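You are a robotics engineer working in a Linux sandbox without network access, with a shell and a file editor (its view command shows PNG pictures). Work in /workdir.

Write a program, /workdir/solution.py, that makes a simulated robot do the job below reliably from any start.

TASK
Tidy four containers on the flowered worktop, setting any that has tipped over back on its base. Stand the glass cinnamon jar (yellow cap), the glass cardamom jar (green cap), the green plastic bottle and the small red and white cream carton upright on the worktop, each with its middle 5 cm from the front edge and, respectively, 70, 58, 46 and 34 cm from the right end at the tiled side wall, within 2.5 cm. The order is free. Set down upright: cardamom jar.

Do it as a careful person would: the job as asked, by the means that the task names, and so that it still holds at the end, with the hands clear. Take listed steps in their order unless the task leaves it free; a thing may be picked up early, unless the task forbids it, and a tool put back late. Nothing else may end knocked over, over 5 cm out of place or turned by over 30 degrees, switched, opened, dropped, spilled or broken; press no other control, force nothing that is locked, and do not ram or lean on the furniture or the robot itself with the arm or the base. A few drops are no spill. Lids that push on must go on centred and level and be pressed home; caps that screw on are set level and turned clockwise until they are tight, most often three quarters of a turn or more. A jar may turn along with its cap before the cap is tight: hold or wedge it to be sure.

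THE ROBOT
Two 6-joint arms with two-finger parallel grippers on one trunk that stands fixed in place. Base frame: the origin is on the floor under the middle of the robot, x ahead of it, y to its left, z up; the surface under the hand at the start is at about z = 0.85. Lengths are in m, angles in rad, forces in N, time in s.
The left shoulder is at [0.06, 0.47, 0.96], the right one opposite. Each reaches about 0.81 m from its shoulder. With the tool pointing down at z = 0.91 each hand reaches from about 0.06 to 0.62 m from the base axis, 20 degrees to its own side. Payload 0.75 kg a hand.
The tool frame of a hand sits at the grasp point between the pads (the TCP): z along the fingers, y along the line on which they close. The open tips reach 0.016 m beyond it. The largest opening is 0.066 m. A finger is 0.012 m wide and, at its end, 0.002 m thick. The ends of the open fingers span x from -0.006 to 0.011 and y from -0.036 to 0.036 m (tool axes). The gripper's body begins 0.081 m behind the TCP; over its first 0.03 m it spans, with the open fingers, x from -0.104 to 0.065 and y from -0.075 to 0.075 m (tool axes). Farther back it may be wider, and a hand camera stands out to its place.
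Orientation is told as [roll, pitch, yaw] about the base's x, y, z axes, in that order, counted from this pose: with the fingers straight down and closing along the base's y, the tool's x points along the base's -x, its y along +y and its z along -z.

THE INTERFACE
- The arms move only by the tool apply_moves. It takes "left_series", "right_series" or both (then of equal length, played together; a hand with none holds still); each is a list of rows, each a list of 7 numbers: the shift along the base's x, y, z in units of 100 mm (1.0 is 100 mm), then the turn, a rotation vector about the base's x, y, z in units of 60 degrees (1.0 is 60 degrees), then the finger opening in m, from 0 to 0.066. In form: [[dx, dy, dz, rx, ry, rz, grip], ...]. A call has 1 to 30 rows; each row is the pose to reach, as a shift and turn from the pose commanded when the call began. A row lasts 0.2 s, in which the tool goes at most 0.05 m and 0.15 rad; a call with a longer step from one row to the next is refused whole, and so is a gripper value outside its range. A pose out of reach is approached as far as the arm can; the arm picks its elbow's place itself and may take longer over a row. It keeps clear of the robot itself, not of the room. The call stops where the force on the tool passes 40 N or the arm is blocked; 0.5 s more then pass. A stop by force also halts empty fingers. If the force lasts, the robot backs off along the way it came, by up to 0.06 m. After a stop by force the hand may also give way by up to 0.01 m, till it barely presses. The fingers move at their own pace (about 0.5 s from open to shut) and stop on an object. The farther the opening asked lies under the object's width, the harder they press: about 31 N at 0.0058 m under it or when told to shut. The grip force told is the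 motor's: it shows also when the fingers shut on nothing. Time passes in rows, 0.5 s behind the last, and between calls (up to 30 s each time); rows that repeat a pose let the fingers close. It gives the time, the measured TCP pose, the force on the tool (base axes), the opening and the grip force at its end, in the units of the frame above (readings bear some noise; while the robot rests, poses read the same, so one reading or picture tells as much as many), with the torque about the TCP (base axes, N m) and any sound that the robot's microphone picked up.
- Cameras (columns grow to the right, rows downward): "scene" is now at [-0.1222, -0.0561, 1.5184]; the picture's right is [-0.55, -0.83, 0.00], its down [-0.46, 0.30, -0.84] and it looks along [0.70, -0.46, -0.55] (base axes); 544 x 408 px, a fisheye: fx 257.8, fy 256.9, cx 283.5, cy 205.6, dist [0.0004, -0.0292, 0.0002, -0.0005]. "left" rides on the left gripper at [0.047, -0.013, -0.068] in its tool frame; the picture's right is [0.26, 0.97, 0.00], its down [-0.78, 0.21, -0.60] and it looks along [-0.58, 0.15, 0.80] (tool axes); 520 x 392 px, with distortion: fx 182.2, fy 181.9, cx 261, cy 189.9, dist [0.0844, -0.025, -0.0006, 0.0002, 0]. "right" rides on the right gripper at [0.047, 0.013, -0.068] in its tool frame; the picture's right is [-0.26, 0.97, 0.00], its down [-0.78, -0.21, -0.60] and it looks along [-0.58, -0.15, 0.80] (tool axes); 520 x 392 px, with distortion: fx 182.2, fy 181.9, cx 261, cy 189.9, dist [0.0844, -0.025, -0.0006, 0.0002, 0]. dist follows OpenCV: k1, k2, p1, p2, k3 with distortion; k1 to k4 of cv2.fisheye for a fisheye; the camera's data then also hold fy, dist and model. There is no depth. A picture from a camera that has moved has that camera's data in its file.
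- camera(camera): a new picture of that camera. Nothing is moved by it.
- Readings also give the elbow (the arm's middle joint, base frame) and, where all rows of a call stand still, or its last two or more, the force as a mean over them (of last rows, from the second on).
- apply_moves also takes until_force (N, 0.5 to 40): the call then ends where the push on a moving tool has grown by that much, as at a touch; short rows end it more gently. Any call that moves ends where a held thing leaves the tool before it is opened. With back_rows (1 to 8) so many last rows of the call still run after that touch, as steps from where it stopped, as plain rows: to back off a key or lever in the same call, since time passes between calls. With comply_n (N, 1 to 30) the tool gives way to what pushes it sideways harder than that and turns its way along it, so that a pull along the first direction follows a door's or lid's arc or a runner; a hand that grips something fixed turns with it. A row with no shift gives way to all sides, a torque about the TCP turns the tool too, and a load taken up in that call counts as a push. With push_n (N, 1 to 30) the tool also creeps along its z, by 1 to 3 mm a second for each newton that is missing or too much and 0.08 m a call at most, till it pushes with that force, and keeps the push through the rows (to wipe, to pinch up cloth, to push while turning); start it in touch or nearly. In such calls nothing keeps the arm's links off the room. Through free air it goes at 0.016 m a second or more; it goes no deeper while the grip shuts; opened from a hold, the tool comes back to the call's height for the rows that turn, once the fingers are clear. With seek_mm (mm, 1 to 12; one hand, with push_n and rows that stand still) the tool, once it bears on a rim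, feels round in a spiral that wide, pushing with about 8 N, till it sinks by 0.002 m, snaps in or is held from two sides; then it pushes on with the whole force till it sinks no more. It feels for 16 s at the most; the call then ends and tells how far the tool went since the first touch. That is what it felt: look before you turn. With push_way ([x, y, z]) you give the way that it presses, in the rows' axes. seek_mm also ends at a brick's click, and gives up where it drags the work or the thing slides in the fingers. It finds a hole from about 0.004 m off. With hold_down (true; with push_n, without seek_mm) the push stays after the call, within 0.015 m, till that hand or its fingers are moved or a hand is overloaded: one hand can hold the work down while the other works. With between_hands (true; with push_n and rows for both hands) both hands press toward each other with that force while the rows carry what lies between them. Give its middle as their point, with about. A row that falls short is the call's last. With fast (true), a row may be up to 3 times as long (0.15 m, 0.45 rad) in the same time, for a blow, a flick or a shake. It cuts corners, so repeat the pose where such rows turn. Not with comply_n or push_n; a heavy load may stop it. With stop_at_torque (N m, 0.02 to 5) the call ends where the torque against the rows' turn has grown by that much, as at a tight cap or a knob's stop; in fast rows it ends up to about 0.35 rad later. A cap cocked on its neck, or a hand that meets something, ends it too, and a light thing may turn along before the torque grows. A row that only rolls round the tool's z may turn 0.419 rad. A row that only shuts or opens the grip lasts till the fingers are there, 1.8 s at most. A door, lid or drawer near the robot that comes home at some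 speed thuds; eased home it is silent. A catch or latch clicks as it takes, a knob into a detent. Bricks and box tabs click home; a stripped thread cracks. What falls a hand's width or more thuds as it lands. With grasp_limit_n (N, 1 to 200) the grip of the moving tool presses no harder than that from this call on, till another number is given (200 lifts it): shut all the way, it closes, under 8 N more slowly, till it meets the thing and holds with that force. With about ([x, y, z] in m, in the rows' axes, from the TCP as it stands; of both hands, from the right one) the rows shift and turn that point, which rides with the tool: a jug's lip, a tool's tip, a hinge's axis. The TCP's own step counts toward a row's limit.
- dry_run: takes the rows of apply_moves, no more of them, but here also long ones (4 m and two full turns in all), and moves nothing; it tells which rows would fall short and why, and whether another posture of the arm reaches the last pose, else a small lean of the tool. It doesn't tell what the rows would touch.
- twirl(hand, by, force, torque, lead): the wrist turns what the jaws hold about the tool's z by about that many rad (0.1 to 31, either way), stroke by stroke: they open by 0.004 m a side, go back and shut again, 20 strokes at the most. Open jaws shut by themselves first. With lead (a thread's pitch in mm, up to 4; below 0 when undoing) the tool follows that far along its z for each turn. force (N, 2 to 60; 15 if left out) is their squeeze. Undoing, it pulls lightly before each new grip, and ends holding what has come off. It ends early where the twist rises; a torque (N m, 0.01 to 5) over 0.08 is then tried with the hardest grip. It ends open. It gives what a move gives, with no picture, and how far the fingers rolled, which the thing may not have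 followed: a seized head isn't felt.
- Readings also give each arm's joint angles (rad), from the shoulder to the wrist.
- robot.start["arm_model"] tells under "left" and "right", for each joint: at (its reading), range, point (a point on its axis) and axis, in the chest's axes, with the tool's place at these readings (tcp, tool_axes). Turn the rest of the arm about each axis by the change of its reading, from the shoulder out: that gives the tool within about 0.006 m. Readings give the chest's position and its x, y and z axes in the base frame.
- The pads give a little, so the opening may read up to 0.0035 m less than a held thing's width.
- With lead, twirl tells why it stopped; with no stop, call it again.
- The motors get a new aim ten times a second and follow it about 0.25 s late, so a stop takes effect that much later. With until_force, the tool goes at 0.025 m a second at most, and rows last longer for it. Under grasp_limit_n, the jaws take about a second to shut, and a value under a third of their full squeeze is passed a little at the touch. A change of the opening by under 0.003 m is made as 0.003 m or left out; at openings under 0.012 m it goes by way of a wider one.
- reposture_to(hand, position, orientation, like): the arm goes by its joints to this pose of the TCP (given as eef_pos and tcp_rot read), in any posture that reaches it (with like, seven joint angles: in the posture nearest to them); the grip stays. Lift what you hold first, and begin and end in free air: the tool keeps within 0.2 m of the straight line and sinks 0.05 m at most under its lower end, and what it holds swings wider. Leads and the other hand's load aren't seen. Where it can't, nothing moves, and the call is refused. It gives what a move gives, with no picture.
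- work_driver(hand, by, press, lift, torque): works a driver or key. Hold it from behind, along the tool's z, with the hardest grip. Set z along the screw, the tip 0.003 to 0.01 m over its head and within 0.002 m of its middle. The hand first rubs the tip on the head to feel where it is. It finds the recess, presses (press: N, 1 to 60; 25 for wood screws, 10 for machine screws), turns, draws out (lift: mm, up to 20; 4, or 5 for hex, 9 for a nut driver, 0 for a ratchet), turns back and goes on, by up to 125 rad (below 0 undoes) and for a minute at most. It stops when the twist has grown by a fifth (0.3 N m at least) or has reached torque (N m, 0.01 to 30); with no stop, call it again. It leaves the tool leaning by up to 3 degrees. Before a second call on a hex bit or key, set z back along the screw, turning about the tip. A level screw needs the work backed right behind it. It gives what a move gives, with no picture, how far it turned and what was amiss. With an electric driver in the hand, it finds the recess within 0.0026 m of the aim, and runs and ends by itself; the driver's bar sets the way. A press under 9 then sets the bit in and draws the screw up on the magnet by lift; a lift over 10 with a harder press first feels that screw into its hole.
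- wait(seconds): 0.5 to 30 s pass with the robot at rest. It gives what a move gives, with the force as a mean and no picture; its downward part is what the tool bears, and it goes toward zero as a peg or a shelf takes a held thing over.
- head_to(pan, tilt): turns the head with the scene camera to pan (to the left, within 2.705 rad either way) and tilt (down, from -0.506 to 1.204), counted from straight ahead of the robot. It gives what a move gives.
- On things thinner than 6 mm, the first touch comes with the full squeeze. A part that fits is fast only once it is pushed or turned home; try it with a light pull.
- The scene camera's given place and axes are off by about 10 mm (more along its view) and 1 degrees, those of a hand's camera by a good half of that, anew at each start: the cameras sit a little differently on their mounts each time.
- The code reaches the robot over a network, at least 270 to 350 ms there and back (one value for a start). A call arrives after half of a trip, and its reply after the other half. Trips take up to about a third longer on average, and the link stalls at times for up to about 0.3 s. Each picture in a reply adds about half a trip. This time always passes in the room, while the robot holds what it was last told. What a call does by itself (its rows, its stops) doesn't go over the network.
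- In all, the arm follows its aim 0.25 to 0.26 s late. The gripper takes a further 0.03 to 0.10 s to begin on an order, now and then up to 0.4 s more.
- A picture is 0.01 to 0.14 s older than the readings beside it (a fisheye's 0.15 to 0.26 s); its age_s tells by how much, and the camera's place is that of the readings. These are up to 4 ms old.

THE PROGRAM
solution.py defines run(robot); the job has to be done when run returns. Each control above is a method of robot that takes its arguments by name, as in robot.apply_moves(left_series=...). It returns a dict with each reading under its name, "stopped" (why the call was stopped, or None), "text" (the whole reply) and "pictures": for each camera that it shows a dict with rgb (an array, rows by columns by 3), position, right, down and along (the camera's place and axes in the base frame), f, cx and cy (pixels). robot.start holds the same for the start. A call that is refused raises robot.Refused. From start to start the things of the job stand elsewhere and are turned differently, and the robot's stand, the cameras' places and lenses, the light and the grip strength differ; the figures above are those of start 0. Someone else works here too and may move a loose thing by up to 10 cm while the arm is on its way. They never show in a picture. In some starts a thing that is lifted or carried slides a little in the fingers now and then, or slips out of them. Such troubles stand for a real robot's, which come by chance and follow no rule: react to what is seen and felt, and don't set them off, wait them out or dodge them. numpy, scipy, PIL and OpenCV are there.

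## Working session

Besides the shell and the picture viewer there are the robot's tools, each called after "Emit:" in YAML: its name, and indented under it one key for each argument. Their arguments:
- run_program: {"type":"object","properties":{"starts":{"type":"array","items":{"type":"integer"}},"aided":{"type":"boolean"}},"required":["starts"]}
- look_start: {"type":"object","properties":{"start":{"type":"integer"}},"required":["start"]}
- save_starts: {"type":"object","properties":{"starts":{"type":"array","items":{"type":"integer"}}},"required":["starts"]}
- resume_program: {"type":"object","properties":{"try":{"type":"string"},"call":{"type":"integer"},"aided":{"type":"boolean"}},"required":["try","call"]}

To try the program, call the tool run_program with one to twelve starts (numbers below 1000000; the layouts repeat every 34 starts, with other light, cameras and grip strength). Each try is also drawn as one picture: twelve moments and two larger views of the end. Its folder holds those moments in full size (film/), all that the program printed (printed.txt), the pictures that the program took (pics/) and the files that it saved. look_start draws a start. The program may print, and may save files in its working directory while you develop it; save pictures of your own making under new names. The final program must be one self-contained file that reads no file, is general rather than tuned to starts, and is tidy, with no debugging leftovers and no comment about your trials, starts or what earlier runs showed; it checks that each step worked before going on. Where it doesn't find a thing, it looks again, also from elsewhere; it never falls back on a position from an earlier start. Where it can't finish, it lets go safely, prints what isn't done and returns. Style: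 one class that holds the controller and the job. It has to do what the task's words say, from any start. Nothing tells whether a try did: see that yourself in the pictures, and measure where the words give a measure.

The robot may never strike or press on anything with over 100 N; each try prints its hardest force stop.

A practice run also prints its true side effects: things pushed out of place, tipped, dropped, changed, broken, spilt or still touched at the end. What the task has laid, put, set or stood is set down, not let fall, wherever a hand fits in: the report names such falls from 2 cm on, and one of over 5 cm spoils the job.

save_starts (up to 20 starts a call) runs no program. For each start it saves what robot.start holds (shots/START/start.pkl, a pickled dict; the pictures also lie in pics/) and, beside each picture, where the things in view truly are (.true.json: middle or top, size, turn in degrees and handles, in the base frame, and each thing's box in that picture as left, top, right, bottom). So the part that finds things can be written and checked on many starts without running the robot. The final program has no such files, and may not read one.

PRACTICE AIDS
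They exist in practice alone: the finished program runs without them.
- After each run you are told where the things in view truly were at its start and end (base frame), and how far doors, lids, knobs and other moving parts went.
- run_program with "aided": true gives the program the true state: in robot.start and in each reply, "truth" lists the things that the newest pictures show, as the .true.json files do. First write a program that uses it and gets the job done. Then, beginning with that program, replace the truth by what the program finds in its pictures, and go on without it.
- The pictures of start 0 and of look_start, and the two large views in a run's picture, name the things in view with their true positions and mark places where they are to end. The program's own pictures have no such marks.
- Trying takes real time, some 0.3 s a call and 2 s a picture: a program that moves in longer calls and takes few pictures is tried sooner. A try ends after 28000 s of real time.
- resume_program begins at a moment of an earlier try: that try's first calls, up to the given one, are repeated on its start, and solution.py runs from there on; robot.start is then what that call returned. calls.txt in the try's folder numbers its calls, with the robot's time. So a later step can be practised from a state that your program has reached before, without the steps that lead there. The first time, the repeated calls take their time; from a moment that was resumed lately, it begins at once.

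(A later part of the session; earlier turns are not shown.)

View /workdir/v/a.png

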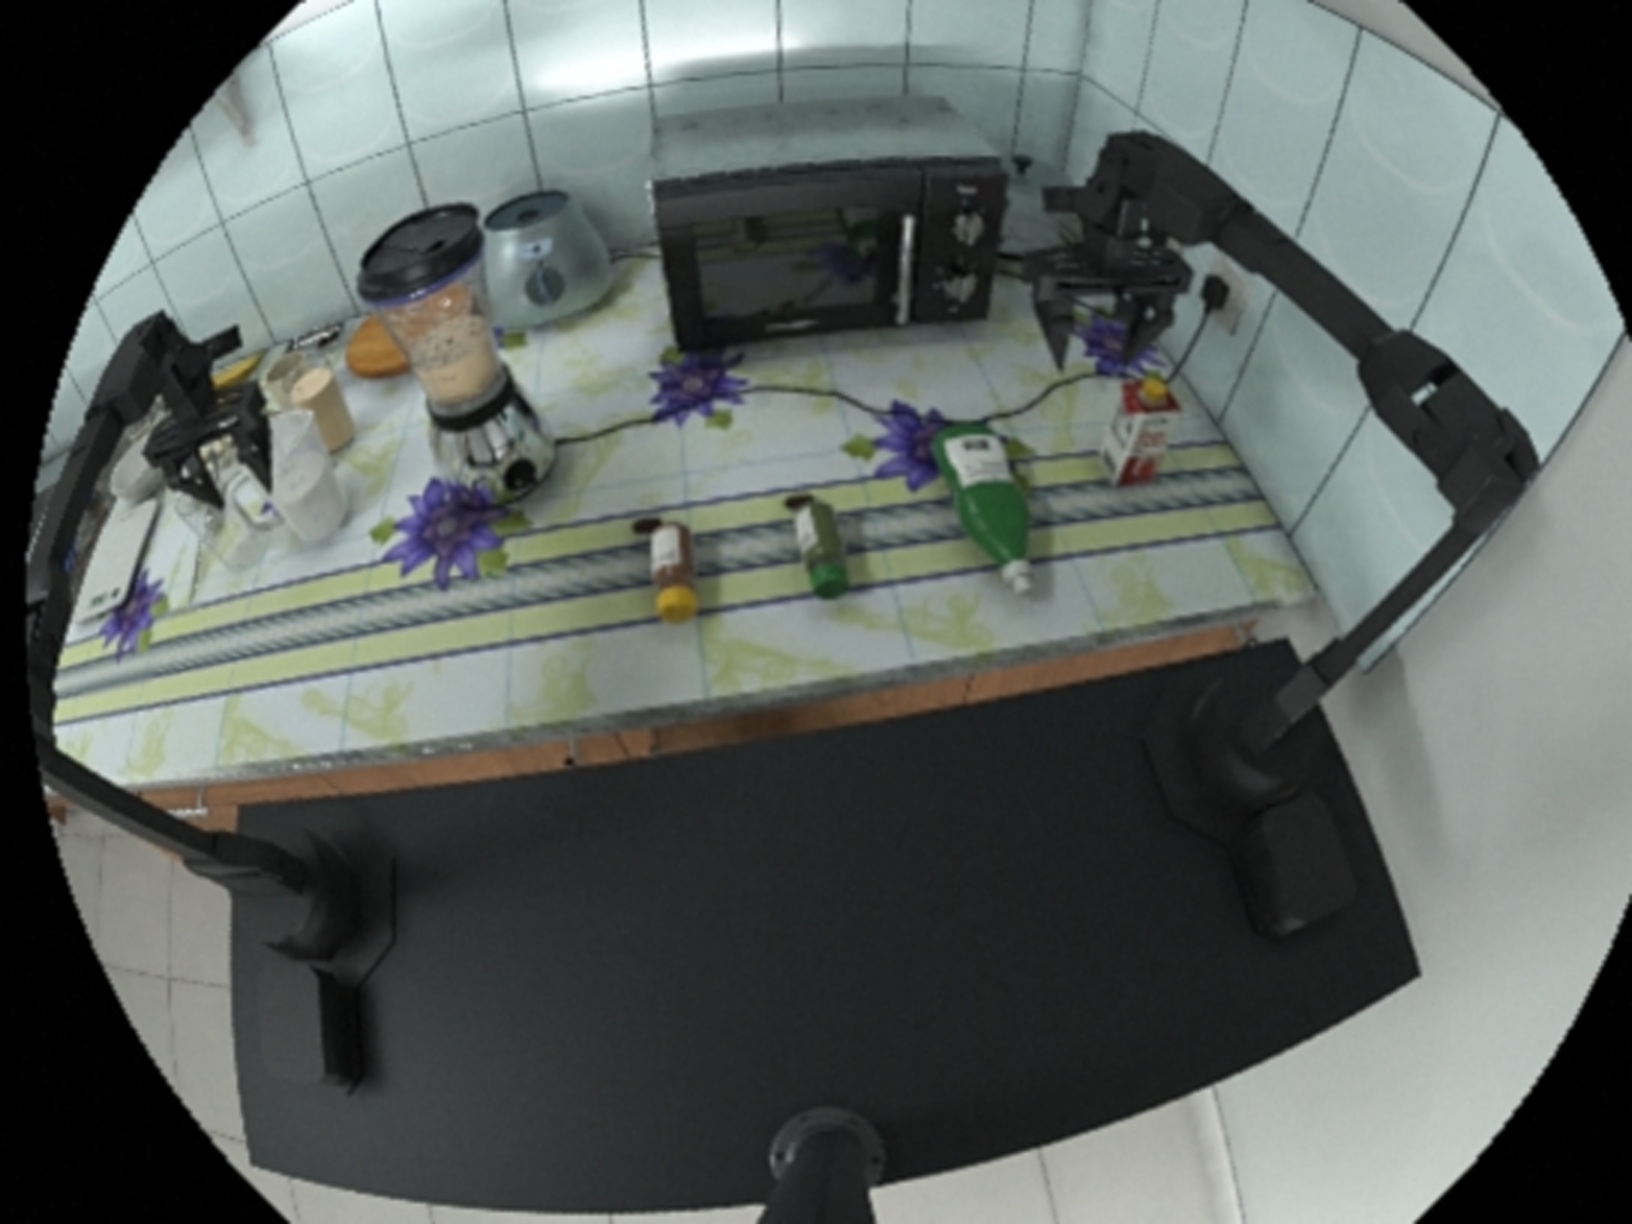

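```bash
cd /workdir; cat > solution.py <<'E'
import pickle, numpy as np
from scipy.spatial.transform import Rotation as Rot
DOWN=np.diag([-1.,1,-1])
class P:
    def __init__(s,robot):
        s.r=robot; s.last=robot.start; s.log=[('start',{},robot.start)]
    def call(s,name,**k):
        try: o=getattr(s.r,name)(**k)
        except s.r.Refused as e:
            print('REFUSED',name,e); return None
        s.log.append((name,k,o))
        if 'left_eef_pos' in o: s.last=o
        print('---',len(s.log)-1,name,{a:b for a,b in k.items() if 'series' not in a},list(o.get('pictures',{})),o.get('stopped'),o.get('t'))
        return o
    def pose(s,h):
        return np.array(s.last[h+'_eef_pos']),Rot.from_euler('xyz',s.last[h+'_tcp_rot']).as_matrix()@DOWN
    def go(s,h,p,R,g=0.066,**k):
        p0,R0=s.pose(h); d=np.array(p)-p0; w=Rot.from_matrix(R@R0.T).as_rotvec()
        n=int(min(29,max(1,np.ceil(np.linalg.norm(d)/.03),np.ceil(np.linalg.norm(w)/.12))))
        rows=[[*(d*10*i/n),*(w/(np.pi/3)*i/n),g] for i in range(1,n+1)]
        rows=[[float(x) for x in r] for r in rows]
        o=s.call('apply_moves',**{h+'_series':rows},**k)
        p1,R1=s.pose(h); print('   err',np.round(p1-p,4),np.round(Rot.from_matrix(R1@R.T).as_rotvec(),3),s.last[h+'_ft_force'],s.last[h+'_joint angles'])
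        return o
def ori(yaw,pitch,roll=0):
    return Rot.from_euler('ZY',[yaw,pitch],degrees=True).as_matrix()@DOWN@Rot.from_euler('z',roll,degrees=True).as_matrix()
def run(robot):
    s=P(robot)
    o=s.go('left',[.25,.45,1.15],ori(0,0)); print(o['text'])
    s.go('right',[.10,-.25,1.1],ori(0,0))
    for i,(pan,tilt) in enumerate([(-.3,.9),(-1.0,.9),(.4,.9),(-.3,.4),(-.3,1.2)]):
        o=s.call('head_to',pan=pan,tilt=tilt)
        if i==0: print(o['text'])
        if 'scene' not in o.get('pictures',{}): 
            o=s.call('camera',camera='scene')
    o=s.call('camera',camera='scene'); print(o['text'],list(o))
    s.call('head_to',pan=-.3,tilt=.9)
    for p,R in [([.3,-.25,1.08],ori(0,20)),([.38,-.25,1.04],ori(0,25)),([.33,-.2,.98],ori(0,0)),([.33,-.05,.96],ori(0,0)),([.29,-.05,.94],ori(0,-40)),([.3,-.05,1.0],ori(60,-30)),([.3,-.05,1.0],ori(60,-30,120)),([.3,-.05,1.1],ori(60,-30,0))]:
        o=s.go('right',p,R)
        if 'right' not in o.get('pictures',{}): s.call('camera',camera='right')
    s.go('left',[.25,.15,1.0],ori(0,0))
    o=s.go('right',[.25,-.05,1.1],ori(75,-60)); s.call('camera',camera='right')
    o=s.go('right',[.25,-.05,1.1],ori(75,-60),g=0.03); s.call('camera',camera='right')
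    o=s.go('right',[.25,-.05,1.1],ori(75,-60),g=0.0); s.call('camera',camera='right')
    o=s.call('dry_run',right_series=[[0,0,.3,0,0,0,.066],[5,0,.3,0,0,0,.066]]); print(o)
    o=s.call('reposture_to',hand='right',position=[.25,-.25,1.1],orientation=[0,0,0]); print(o['text'])
    pickle.dump(s.log,open('log.pkl','wb'))
E
```

```text
(no output)
```

Emit:
run_program:
  starts: [0]
  aided: true

```text
start 0: the program ran to its end; ended at 56 s after 39 calls; force stops 0; side effects: none; picture: runs/003_start0/film.png
truly, at the start (base frame, m): spice jar middle [0.361, 0.102, 0.872], turned -90.0 degrees; front worktop top [0.345, 0.3, 0.85], turned -90.0 degrees; cardamom jar middle [0.36, -0.052, 0.872], turned -90.0 degrees; washing-up liquid middle [0.366, -0.188, 0.875], turned -88.0 degrees; single cream carton middle [0.35, -0.293, 0.878], turned -132.0 degrees; lid middle [0.317, 0.102, 0.872], turned -90.0 degrees; lid middle [0.302, -0.25, 0.877], turned -132.0 degrees; lid middle [0.315, -0.052, 0.872], turned -90.0 degrees; pitted date middle [0.44, 0.13, 0.858], turned 0.0 degrees; pitted date middle [0.44, -0.04, 0.858], turned 0.0 degrees; pitted date middle [0.521, -0.24, 0.858], turned 4.0 degrees; blender cord middle [0.598, -0.232, 0.863]; blender speed dial middle [0.517, 0.271, 0.89], turned to 0.0 degrees (shut 0.0, open 100.0); microwave power dial middle [0.723, -0.301, 1.034], turned to 180.0 degrees (shut 0.0, open 180.0); blender jar middle [0.588, 0.319, 1.068], turned -90.0 degrees; blender lid middle [0.588, 0.318, 1.17], turned -90.0 degrees
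truly, at the end (base frame, m): spice jar middle [0.361, 0.102, 0.872], turned -90.0 degrees; front worktop top [0.345, 0.3, 0.85], turned -90.0 degrees; cardamom jar middle [0.36, -0.052, 0.872], turned -90.0 degrees; washing-up liquid middle [0.366, -0.188, 0.875], turned -88.0 degrees; single cream carton middle [0.35, -0.293, 0.878], turned -132.0 degrees; lid middle [0.317, 0.102, 0.872], turned -90.0 degrees; lid middle [0.302, -0.25, 0.877], turned -132.0 degrees; pitted date middle [0.44, 0.13, 0.858], turned 0.0 degrees; lid middle [0.315, -0.052, 0.872], turned -90.0 degrees; pitted date middle [0.44, -0.04, 0.858], turned 0.0 degrees; blender speed dial middle [0.517, 0.271, 0.89], turned to 0.0 degrees (shut 0.0, open 100.0); blender jar middle [0.588, 0.319, 1.068], turned -90.0 degrees; blender base middle [0.588, 0.319, 0.919], turned -90.0 degrees; blender cord middle [0.598, -0.232, 0.863]; blender lid middle [0.588, 0.318, 1.17], turned -90.0 degrees; lid shutter middle [0.604, 0.324, 1.181], slid to 0.0 (shut 0.0, open 0.014)
truly, parts that move: blender speed dial turns from 0 (shut) to 100 (open) degrees: 0 at the start, 0 to 0 on the way, 0 at the end; microwave power dial turns from 0 (shut) to 180 (open) degrees: 180 at the start, 180 to 180 on the way, 180 at the end; lid shutter slides from 0 (shut) to 14 (open) mm: 0 at the start, 0 to 0 on the way, 0 at the end; microwave timer dial turns from 0 (shut) to 300 (open) degrees: 0 at the start, 0 to 0 on the way, 0 at the end
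 [0.317, 0.102, 0.872], 'size': [0.039, 0.039, 0.018], 'yaw': -90.0, 'tilt': 90, 'foot_top_z': [0.847, 0.896]}, {'name': 'pitted date', 'centre': [0.44, 0.13, 0.858], 'size': [0.02, 0.036, 0.016], 'yaw': 0.0, 'tilt': 0, 'foot_top_z': [0.85, 0.866]}, {'name': 'lid', 'centre': [0.315, -0.052, 0.872], 'size': [0.039, 0.039, 0.018], 'yaw': -90.0, 'tilt': 90, 'foot_top_z': [0.845, 0.898]}, {'name': 'pitted date', 'centre': [0.44, -0.04, 0.858], 'size': [0.02, 0.036, 0.016], 'yaw': 0.0, 'tilt': 0, 'foot_top_z': [0.85, 0.866]}, {'name': 'lid', 'centre': [0.302, -0.25, 0.877], 'size': [0.027, 0.027, 0.011], 'yaw': -132.0, 'tilt': 91, 'foot_top_z': [0.864, 0.891]}, {'name': 'blender speed dial', 'centre': [0.517, 0.271, 0.89], 'handles': [[0.513, 0.268, 0.89]], 'moves': 'turns', 'axis': [0.83, 0.56, 0.0], 'pivot': [0.523, 0.275, 0.89], 'now': 0.0, 'shut_open': [0.0, 100.0]}, {'name': 'blender jar', 'centre': [0.588, 0.319, 1.068], 'size': [0.14, 0.14, 0.188], 'yaw': -90.0, 'tilt': 0, 'foot_top_z': [0.974, 1.162]}, {'name': 'blender base', 'centre': [0.588, 0.319, 0.919], 'size': [0.153, 0.153, 0.138], 'yaw': -90.0, 'tilt': 0, 'foot_top_z': [0.85, 0.988]}, {'name': 'pitted date', 'centre': [0.521, -0.24, 0.858], 'size': [0.02, 0.036, 0.016], 'yaw': 4.0, 'tilt': 0, 'foot_top_z': [0.85, 0.866]}, {'name': 'blender lid', 'centre': [0.588, 0.318, 1.17], 'size': [0.146, 0.146, 0.041], 'yaw': -90.0, 'tilt': 0, 'foot_top_z': [1.149, 1.19]}, {'name': 'lid shutter', 'centre': [0.604, 0.324, 1.181], 'handles': [[0.567, 0.287, 1.186]], 'moves': 'slides', 'axis': [-0.71, -0.71, 0.0], 'now': 0.0, 'shut_open': [0.0, 0.014]}], 'pictures': {}}
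--- 39 reposture_to {'hand': 'right', 'position': [0.25, -0.25, 1.1], 'orientation': [0, 0, 0]} [] None 56.3
t: 56.3
left_eef_pos: [0.2497, 0.1519, 0.9973]
left_tcp_rot: [0.012, -0.007, -0.003]
left_ft_force: [-3.2, 7.4, -0.1]
left_ft_torque: [0.16, 0.18, -0.03]
left_gripper_width: 0.066
left_gripper_force: 0.1
left_joint angles: [1.04, 0.061, 0.0, 1.707, -0.012, 1.381, 1.038]
left_elbow: [0.099, 0.4029, 1.256]
right_eef_pos: [0.2502, -0.2474, 1.0882]
right_tcp_rot: [-0.023, 0.023, 0.01]
right_ft_force: [0.0, 1.3, -8.1]
right_ft_torque: [0.35, -0.15, 0.05]
right_gripper_width: 0.0
right_gripper_force: 24.5
right_joint angles: [0.862, -0.197, 0.0, 1.695, 0.003, 1.677, 0.852]
right_elbow: [0.0599, -0.47, 1.266]
chest position: [-0.0001, 0.0001, 0.9601]
chest axes: [[1.0, 0.0, 0.0], [0.0, 1.0, 0.0], [0.0, 0.0, 1.0]]
head pan, tilt: [-0.3, 0.902]
```

```bash
cd /workdir; ls runs/003_start0 runs/003_start0/pics | head -60; grep -v "^{" runs/003_start0/printed.txt | cut -c1-220 | grep -E "^---|err|REF|pic|camera" | head -90
```

```text
runs/003_start0:
calls.txt
film
film.png
log.pkl
pics
printed.txt
solution.py

runs/003_start0/pics:
000_left.json
000_left.png
000_right.json
000_right.png
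000_scene.json
000_scene.png
005_scene.json
005_scene.png
007_scene.json
007_scene.png
009_scene.json
009_scene.png
011_scene.json
011_scene.png
013_scene.json
013_scene.png
014_scene.json
014_scene.png
017_right.json
017_right.png
020_right.json
020_right.png
022_right.json
022_right.png
024_right.json
024_right.png
027_right.json
027_right.png
029_right.json
029_right.png
032_right.json
032_right.png
034_right.json
034_right.png
039_right.json
039_right.png
041_right.json
041_right.png
043_right.json
043_right.png
--- 1 apply_moves {} [] None 3.5
   err [ 0.0009 -0.0005  0.0053] [-0.011  0.005  0.   ] [6.8, -1.3, 1.1] [0.096, -0.492, 0.0, 1.714, 0.01, 1.925, 0.098]
--- 2 apply_moves {} [] None 5.9
   err [0.0015 0.0021 0.0034] [-0.005 -0.007 -0.003] [3.1, 11.5, 6.3] [1.393, -0.426, 0.0, 1.845, -0.007, 1.726, 1.393]
--- 3 head_to {'pan': -0.3, 'tilt': 0.9} [] None 7.4
--- 4 camera {'camera': 'scene'} ['scene'] None None
--- 5 head_to {'pan': -1.0, 'tilt': 0.9} [] None 9.7
--- 6 camera {'camera': 'scene'} ['scene'] None None
--- 7 head_to {'pan': 0.4, 'tilt': 0.9} [] None 12.4
--- 8 camera {'camera': 'scene'} ['scene'] None None
--- 9 head_to {'pan': -0.3, 'tilt': 0.4} [] None 14.6
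--- 10 camera {'camera': 'scene'} ['scene'] None None
--- 11 head_to {'pan': -0.3, 'tilt': 1.2} [] None 16.9
--- 12 camera {'camera': 'scene'} ['scene'] None None
--- 13 camera {'camera': 'scene'} ['scene'] None None
taken ['stopped', 'text', 'taken', 'truth', 'pictures']
--- 14 head_to {'pan': -0.3, 'tilt': 0.9} [] None 19.3
--- 15 apply_moves {} [] None 21.6
   err [-0.0024 -0.0027 -0.0002] [ 0.007 -0.    -0.007] [-10.4, -7.3, -9.0] [0.613, 0.049, 0.0, 1.485, 0.218, 1.885, 0.658]
--- 16 camera {'camera': 'right'} ['right'] None None
--- 17 apply_moves {} [] None 23.6
   err [ 0.0009  0.0002 -0.0017] [ 0.004  0.004 -0.007] [-17.0, -7.7, -7.2] [0.494, 0.36, 0.0, 1.213, 0.225, 1.95, 0.545]
--- 18 camera {'camera': 'right'} ['right'] None None
--- 19 apply_moves {} [] None 25.7
   err [ 0.0015  0.0014 -0.007 ] [-0.019  0.03   0.003] [11.3, 11.8, 2.1] [0.782, 0.14, 0.0, 1.688, 0.009, 1.349, 0.773]
--- 20 camera {'camera': 'right'} ['right'] None None
--- 21 apply_moves {} [] None 28.0
   err [-0.0029 -0.002   0.006 ] [ 0.01  -0.028  0.009] [-10.6, -17.4, -5.2] [1.009, 0.487, 0.0, 1.19, -0.017, 1.442, 1.0]
--- 22 camera {'camera': 'right'} ['right'] None None
--- 23 apply_moves {} [] None 30.6
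   err [ 0.0028  0.0013 -0.0096] [-0.019  0.009  0.003] [4.5, 14.8, -1.1] [1.326, 0.382, 0.0, 1.642, -0.777, 1.087, 1.684]
--- 24 camera {'camera': 'right'} ['right'] None None
--- 25 apply_moves {} [] None 33.6
   err [-0.0024 -0.0007 -0.0086] [-0.011  0.038 -0.006] [-0.1, 1.5, -8.8] [1.047, 0.133, 0.0, 1.717, 0.031, 0.798, -0.005]
--- 26 camera {'camera': 'right'} ['right'] None None
--- 27 apply_moves {} [] None 38.5
   err [ 0.0011 -0.0002  0.0127] [-0.058 -0.016 -0.016] [-3.6, -9.4, -5.2] [1.072, 0.129, 0.0, 1.644, -0.072, 0.888, 2.154]
--- 28 camera {'camera': 'right'} ['right'] None None
--- 29 apply_moves {} [] None 43.4
   err [ 0.0009  0.0038 -0.0058] [-0.035  0.044  0.001] [-2.8, -5.5, -8.6] [1.047, 0.129, 0.0, 1.367, 0.019, 1.175, 0.002]
--- 30 camera {'camera': 'right'} ['right'] None None
--- 31 apply_moves {} [] None 47.1
   err [-0.0008  0.0048 -0.0032] [ 0.016 -0.004 -0.002] [-6.5, 13.3, -4.1] [1.037, 0.056, 0.0, 1.716, -0.01, 1.384, 1.037]
--- 32 apply_moves {} [] None 49.1
   err [0.0011 0.0021 0.0012] [-0.001  0.003  0.006] [8.2, 12.6, 4.4] [1.045, -0.19, 0.0, 1.977, 0.639, 0.4, -0.737]
--- 33 camera {'camera': 'right'} ['right'] None None
--- 34 apply_moves {} [] None 51.1
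   err [ 0.0009 -0.0004  0.0002] [0.005 0.003 0.001] [10.0, 11.8, 2.2] [1.044, -0.199, 0.0, 1.993, 0.653, 0.387, -0.747]
--- 35 camera {'camera': 'right'} ['right'] None None
--- 36 apply_moves {} [] None 53.1
   err [-0.0001 -0.0003  0.0001] [0.005 0.001 0.002] [9.9, 10.5, 2.7] [1.047, -0.201, 0.0, 1.995, 0.654, 0.386, -0.75]
--- 37 camera {'camera': 'right'} ['right'] None None
--- 38 dry_run {} [] None None
--- 39 reposture_to {'hand': 'right', 'position': [0.25, -0.25, 1.1], 'orientation': [0, 0, 0]} [] None 56.3
```

View /workdir/runs/003_start0/film.png

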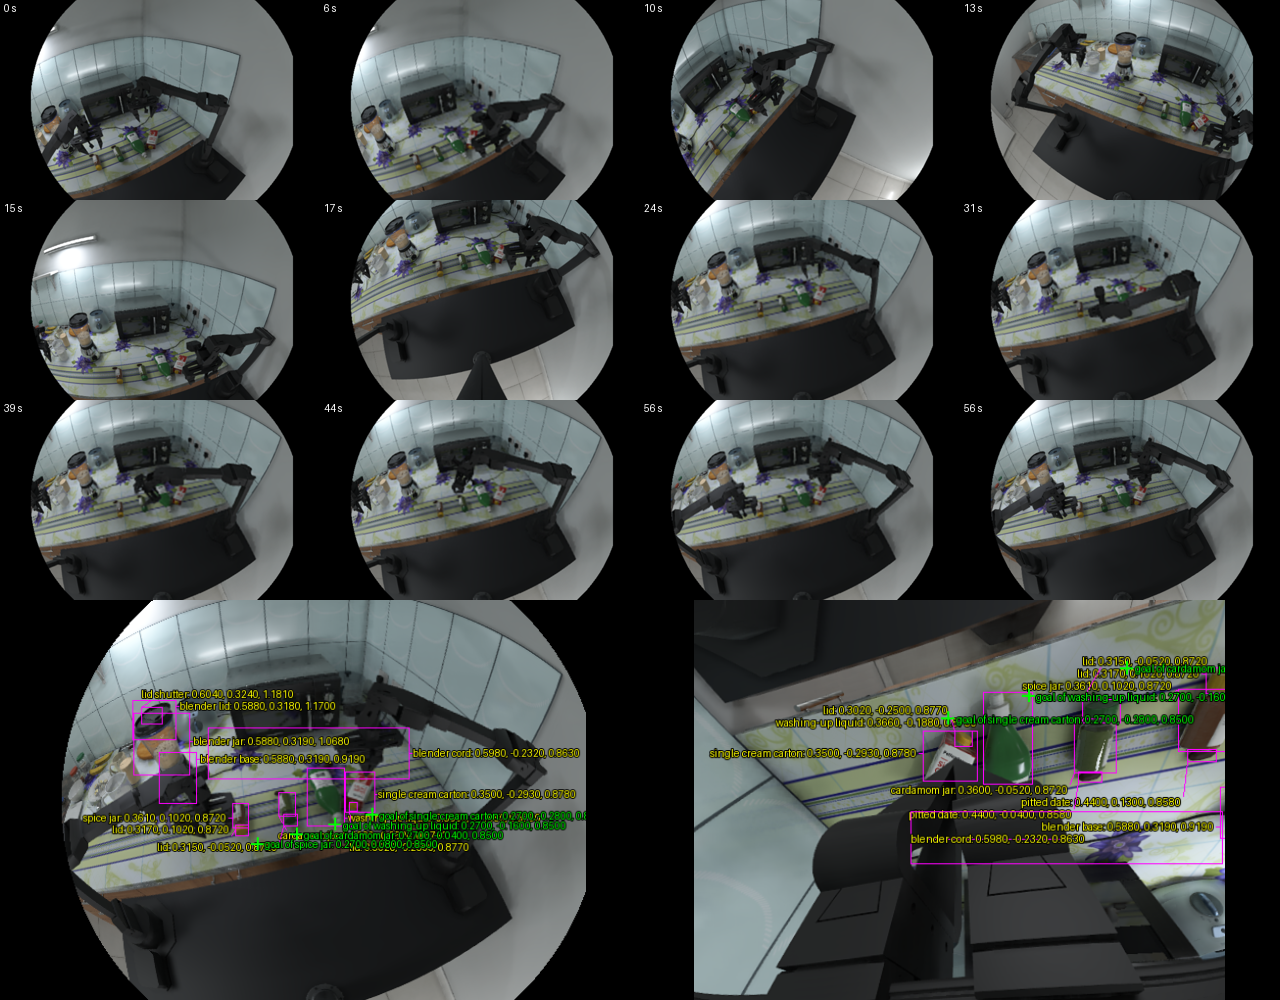

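```bash
cd /workdir; cat > mont.py <<'E'
import cv2,sys,numpy as np
def mont(files,out,cols=3,scale=1):
    ims=[cv2.imread(f) if isinstance(f,str) else f for f in files]
    h=max(i.shape[0] for i in ims); w=max(i.shape[1] for i in ims)
    ims=[cv2.copyMakeBorder(i,0,h-i.shape[0],0,w-i.shape[1],0) for i in ims]
    for i,f in zip(ims,files):
        if isinstance(f,str): cv2.putText(i,f.split('/')[-1][:-4],(3,h-6),0,.5,(0,255,255),1)
    while len(ims)%cols: ims.append(ims[0]*0)
    m=np.vstack([np.hstack(ims[i:i+cols]) for i in range(0,len(ims),cols)])
    if scale!=1: m=cv2.resize(m,None,fx=scale,fy=scale,interpolation=cv2.INTER_CUBIC if scale>1 else cv2.INTER_AREA)
    cv2.imwrite(out,m)
if __name__=='__main__':
    mont(sys.argv[3:],'v/a.png',int(sys.argv[1]),float(sys.argv[2]))
E
cd runs/003_start0/pics; F=$(for i in 017 020 022 024 027 029 032 039 041; do echo $PWD/${i}_right.png; done); cd /workdir; python3 mont.py 3 1 $F; python3 -c "
import pickle
L=pickle.load(open('runs/003_start0/log.pkl','rb'))
print(L[38][2]['text'], list(L[38][2])); print(list(L[1][2])); print(L[13][2]['taken'])"; cat runs/003_start0/calls.txt | head -5
```

```text
right hand would fall short: row 2 (row 2: the arm is stretched; short by 0.162 m and 0.0 rad; no clear posture reaches the last pose from here) ['stopped', 'text', 'right hand would fall short', 'truth', 'pictures']
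['stopped', 'text', 't', 'left_eef_pos', 'left_tcp_rot', 'left_ft_force', 'left_ft_torque', 'left_gripper_width', 'left_gripper_force', 'left_joint angles', 'left_elbow', 'right_eef_pos', 'right_tcp_rot', 'right_ft_force', 'right_ft_torque', 'right_gripper_width', 'right_gripper_force', 'right_joint angles', 'right_elbow', "left joints allow a turn about the tool's z of", 'chest position', 'chest axes', 'head pan, tilt', 'truth', 'pictures']

1 3.5 s apply_moves
2 5.9 s apply_moves
3 7.4 s head_to
4 7.7 s camera
5 9.7 s head_to
```

View /workdir/v/a.png

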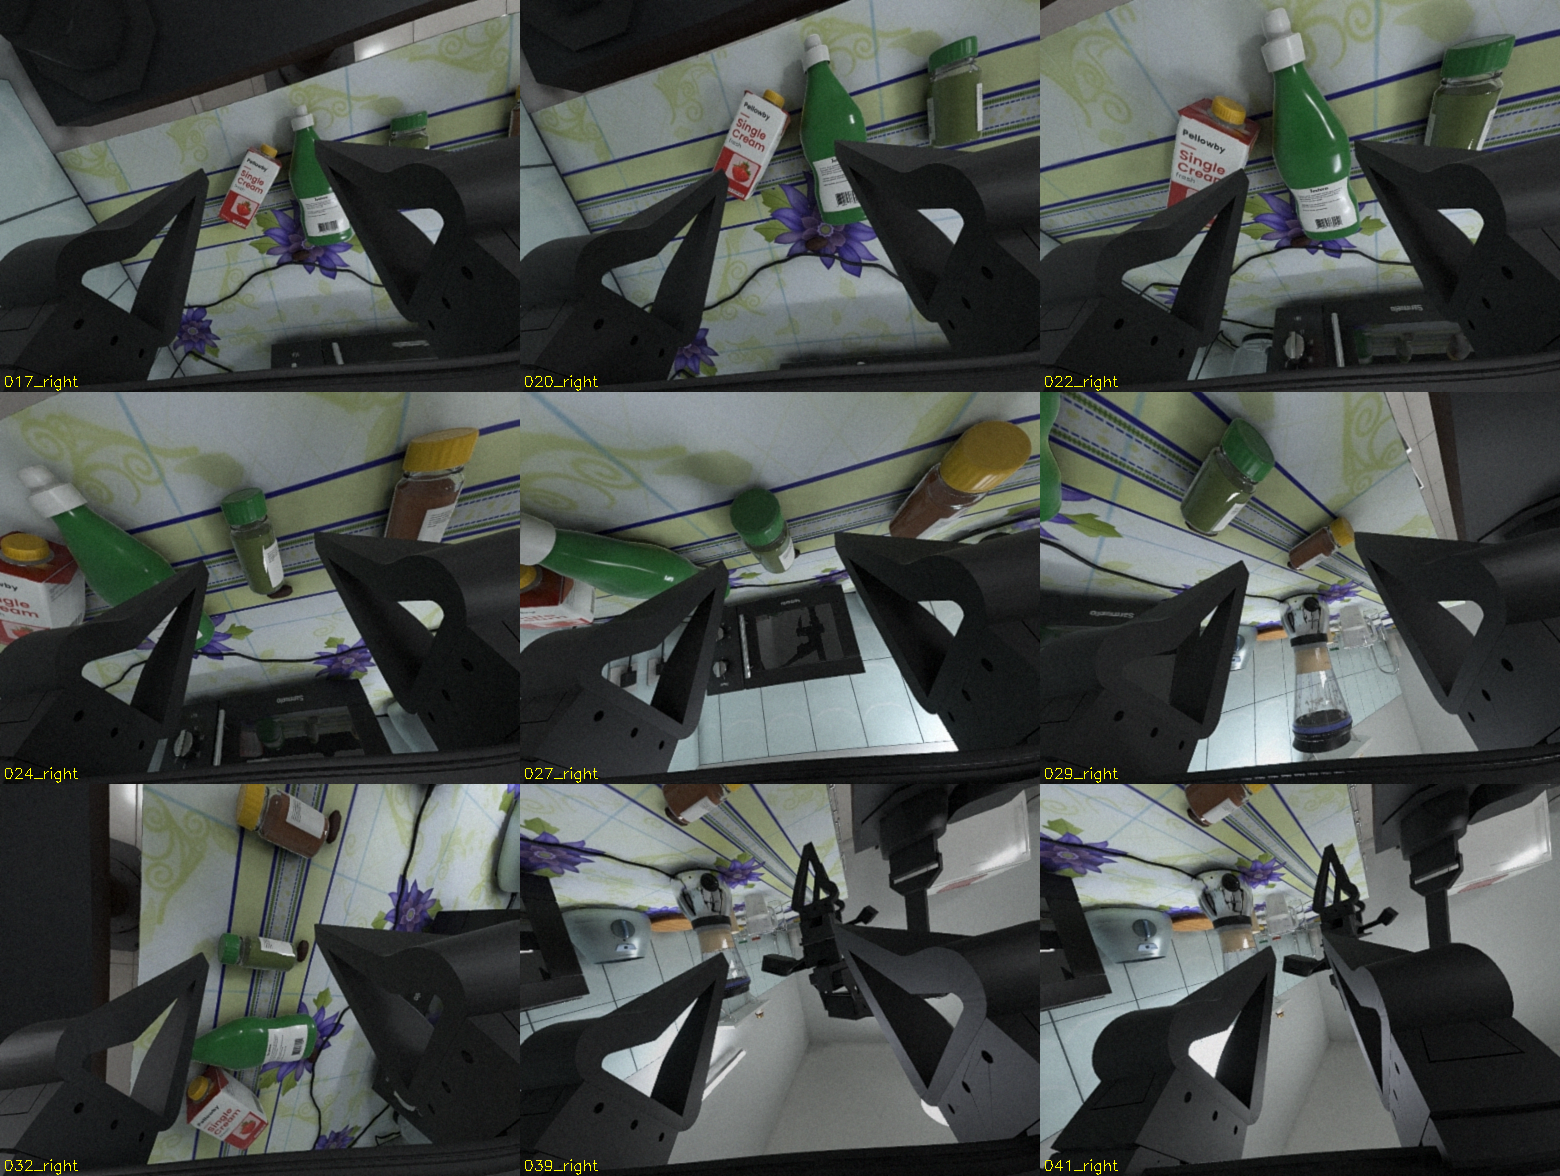

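```bash
mkdir -p /workdir/dev; cd /workdir/dev; cat > geo.py <<'E'
import numpy as np, cv2, pickle
from scipy.spatial.transform import Rotation as Rot
from scipy.optimize import least_squares
from types import SimpleNamespace as NS
TOP=0.85
def view(p):
    return NS(rgb=p['rgb'],p=np.array(p['position']),R=Rot.from_matrix(np.column_stack([p['right'],p['down'],p['along']])).as_matrix(),f=np.array([p['f'],p['fy']]),c=np.array([p['cx'],p['cy']]),dist=np.array(p['dist']),fish=p['model']=='fisheye')
def moved(v,d):
    w=NS(**vars(v)); w.p=v.p+v.R@d[:3]; w.R=v.R@Rot.from_rotvec(d[3:6]).as_matrix()
    if len(d)>6: w.f=v.f*(1+d[6]); w.c=v.c+d[7:9]*200
    return w
def project(v,P):
    q=(P-v.p)@v.R; k=v.dist
    r=np.hypot(q[...,0],q[...,1])+1e-12
    if v.fish:
        t=np.arctan2(r,q[...,2]); t2=t*t
        xy=q[...,:2]*(t*(1+t2*(k[0]+t2*(k[1]+t2*(k[2]+t2*k[3]))))/r)[...,None]
        ok=t<1.05
    else:
        z=np.maximum(q[...,2],r/1.9); x=q[...,0]/z; y=q[...,1]/z; s=x*x+y*y
        g=1+s*(k[0]+s*(k[1]+s*k[4]))
        xy=np.stack([x*g+2*k[2]*x*y+k[3]*(s+2*x*x),y*g+k[2]*(s+2*y*y)+2*k[3]*x*y],-1)
        ok=q[...,2]>r/1.85
    uv=xy*v.f+v.c; h,w=v.rgb.shape[:2]
    return uv,ok&(uv[...,0]>=0)&(uv[...,0]<=w-1)&(uv[...,1]>=0)&(uv[...,1]<=h-1)
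def rays(v,uv):
    K=np.array([[v.f[0],0,v.c[0]],[0,v.f[1],v.c[1]],[0,0,1]])
    u=np.asarray(uv,float).reshape(-1,1,2)
    xy=(cv2.fisheye.undistortPoints(u,K,v.dist) if v.fish else cv2.undistortPointsIter(u,K,v.dist,None,None,(3,30,1e-9))).reshape(-1,2)
    d=np.column_stack([xy,np.ones(len(xy))])@v.R.T
    return d/np.linalg.norm(d,axis=1)[:,None]
def onplane(v,uv,z=TOP):
    d=rays(v,uv); return v.p+d*((z-v.p[2])/d[:,2])[:,None]
def grid(x0,x1,y0,y1,res,z=TOP):
    X,Y=np.meshgrid(np.arange(x1,x0,-res),np.arange(y1,y0,-res),indexing='ij')
    return np.stack([X,Y,np.full_like(X,z)],-1)
def ortho(v,G,img=None):
    uv,ok=project(v,G); uv=uv.astype(np.float32)
    return cv2.remap(v.rgb if img is None else img,uv[...,0],uv[...,1],cv2.INTER_CUBIC),ok
def save(n,im,s=1):
    if s!=1: im=cv2.resize(im,None,fx=s,fy=s,interpolation=cv2.INTER_CUBIC)
    cv2.imwrite('/workdir/v/'+n+'.png',np.ascontiguousarray(im[...,::-1]) if im.ndim==3 else im)
E
cat > t1.py <<'E'
from geo import *
L=pickle.load(open('../runs/003_start0/log.pkl','rb'))
V=[view(L[i][2]['pictures']['scene']) for i in (4,6,8,10,12)]
G=grid(.1,.8,-.75,.6,.0025)
ims=[]
for v in V[:3]+[view(L[i][2]['pictures']['right']) for i in (16,18,28)]:
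    o,ok=ortho(v,G); o=o*ok[...,None]; o=np.ascontiguousarray(o)
    r=int(round((.8-.22)/.0025)); c=int(round((.6+.62)/.0025))
    o[r,::4]=(255,0,0); o[::4,c]=(255,0,0)
    ims.append(o)
save('a',np.vstack([np.hstack(ims[:3]),np.hstack(ims[3:])]))
E
python3 t1.py
```

```text
(no output)
```

View /workdir/v/a.png

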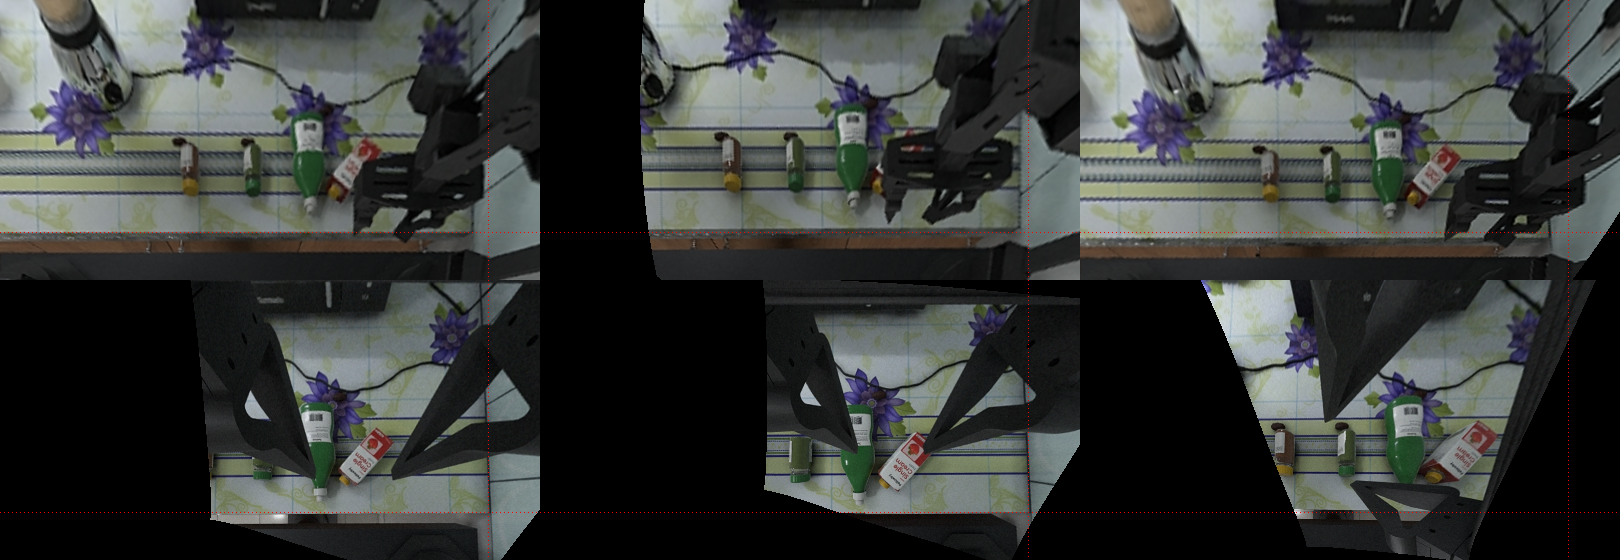

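```bash
cd /workdir; python3 - <<'E'
s=open('solution.py').read()
head=s[:s.index('def run(robot)')]
head=head.replace("print('---',len(s.log)-1,name,{a:b for a,b in k.items() if 'series' not in a},list(o.get('pictures',{})),o.get('stopped'),o.get('t'))","if o.get('stopped'): print(len(s.log)-1,name,o['stopped'])")
head=head.replace("; print('   err',np.round(p1-p,4),np.round(Rot.from_matrix(R1@R.T).as_rotvec(),3),s.last[h+'_ft_force'],s.last[h+'_joint angles'])","")
open('dev/probe_head.py','w').write(head)
open('solution.py','w').write(head+'''
def run(robot):
    s=P(robot)
    s.go('left',[.25,.47,1.2],ori(0,0))
    s.go('right',[.30,-.40,1.25],ori(0,0))
    s.go('right',[.36,-.45,1.38],ori(0,-60))
    for i,(pan,tilt) in enumerate([(-.2,.9),(-.9,.9),(.4,.9),(-.2,.35),(-.2,1.2)]):
        s.call('head_to',pan=pan,tilt=tilt); s.call('camera',camera='scene')
    s.call('head_to',pan=-.2,tilt=.9)
    s.go('right',[.30,-.40,1.2],ori(0,0))
    for p,R in [([.38,-.36,1.1],ori(0,20)),([.40,-.15,1.08],ori(0,20)),([.36,.02,1.06],ori(0,15)),([.33,-.05,.97],ori(0,0)),([.29,-.05,.96],ori(0,-45)),([.27,-.05,1.0],ori(60,-30)),([.27,-.05,1.02],ori(60,-30,-90)),([.27,-.05,1.02],ori(60,-40,-165)),([.27,-.16,1.08],ori(60,-40,-165)),([.27,-.16,1.08],ori(60,-10,0)),([.27,-.2,1.08],ori(-40,0,0)),([.3,-.4,1.1],ori(0,0))]:
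        s.go('right',p,R); s.call('camera',camera='right')
    for g in (.04,.015,.066):
        s.go('right',[.3,-.4,1.1],ori(0,0),g); s.call('camera',camera='right')
    for p,R in [([.33,.2,1.1],ori(0,15)),([.36,.02,1.06],ori(0,15)),([.33,.1,.97],ori(0,0)),([.29,.1,.96],ori(0,-45)),([.27,.08,1.0],ori(-60,-30)),([.27,.08,1.02],ori(-60,-30,90)),([.27,.08,1.02],ori(-60,-40,165))]:
        s.go('left',p,R); s.call('camera',camera='left')
    pickle.dump(s.log,open('log.pkl','wb'))
''')
E
```

```text
(no output)
```

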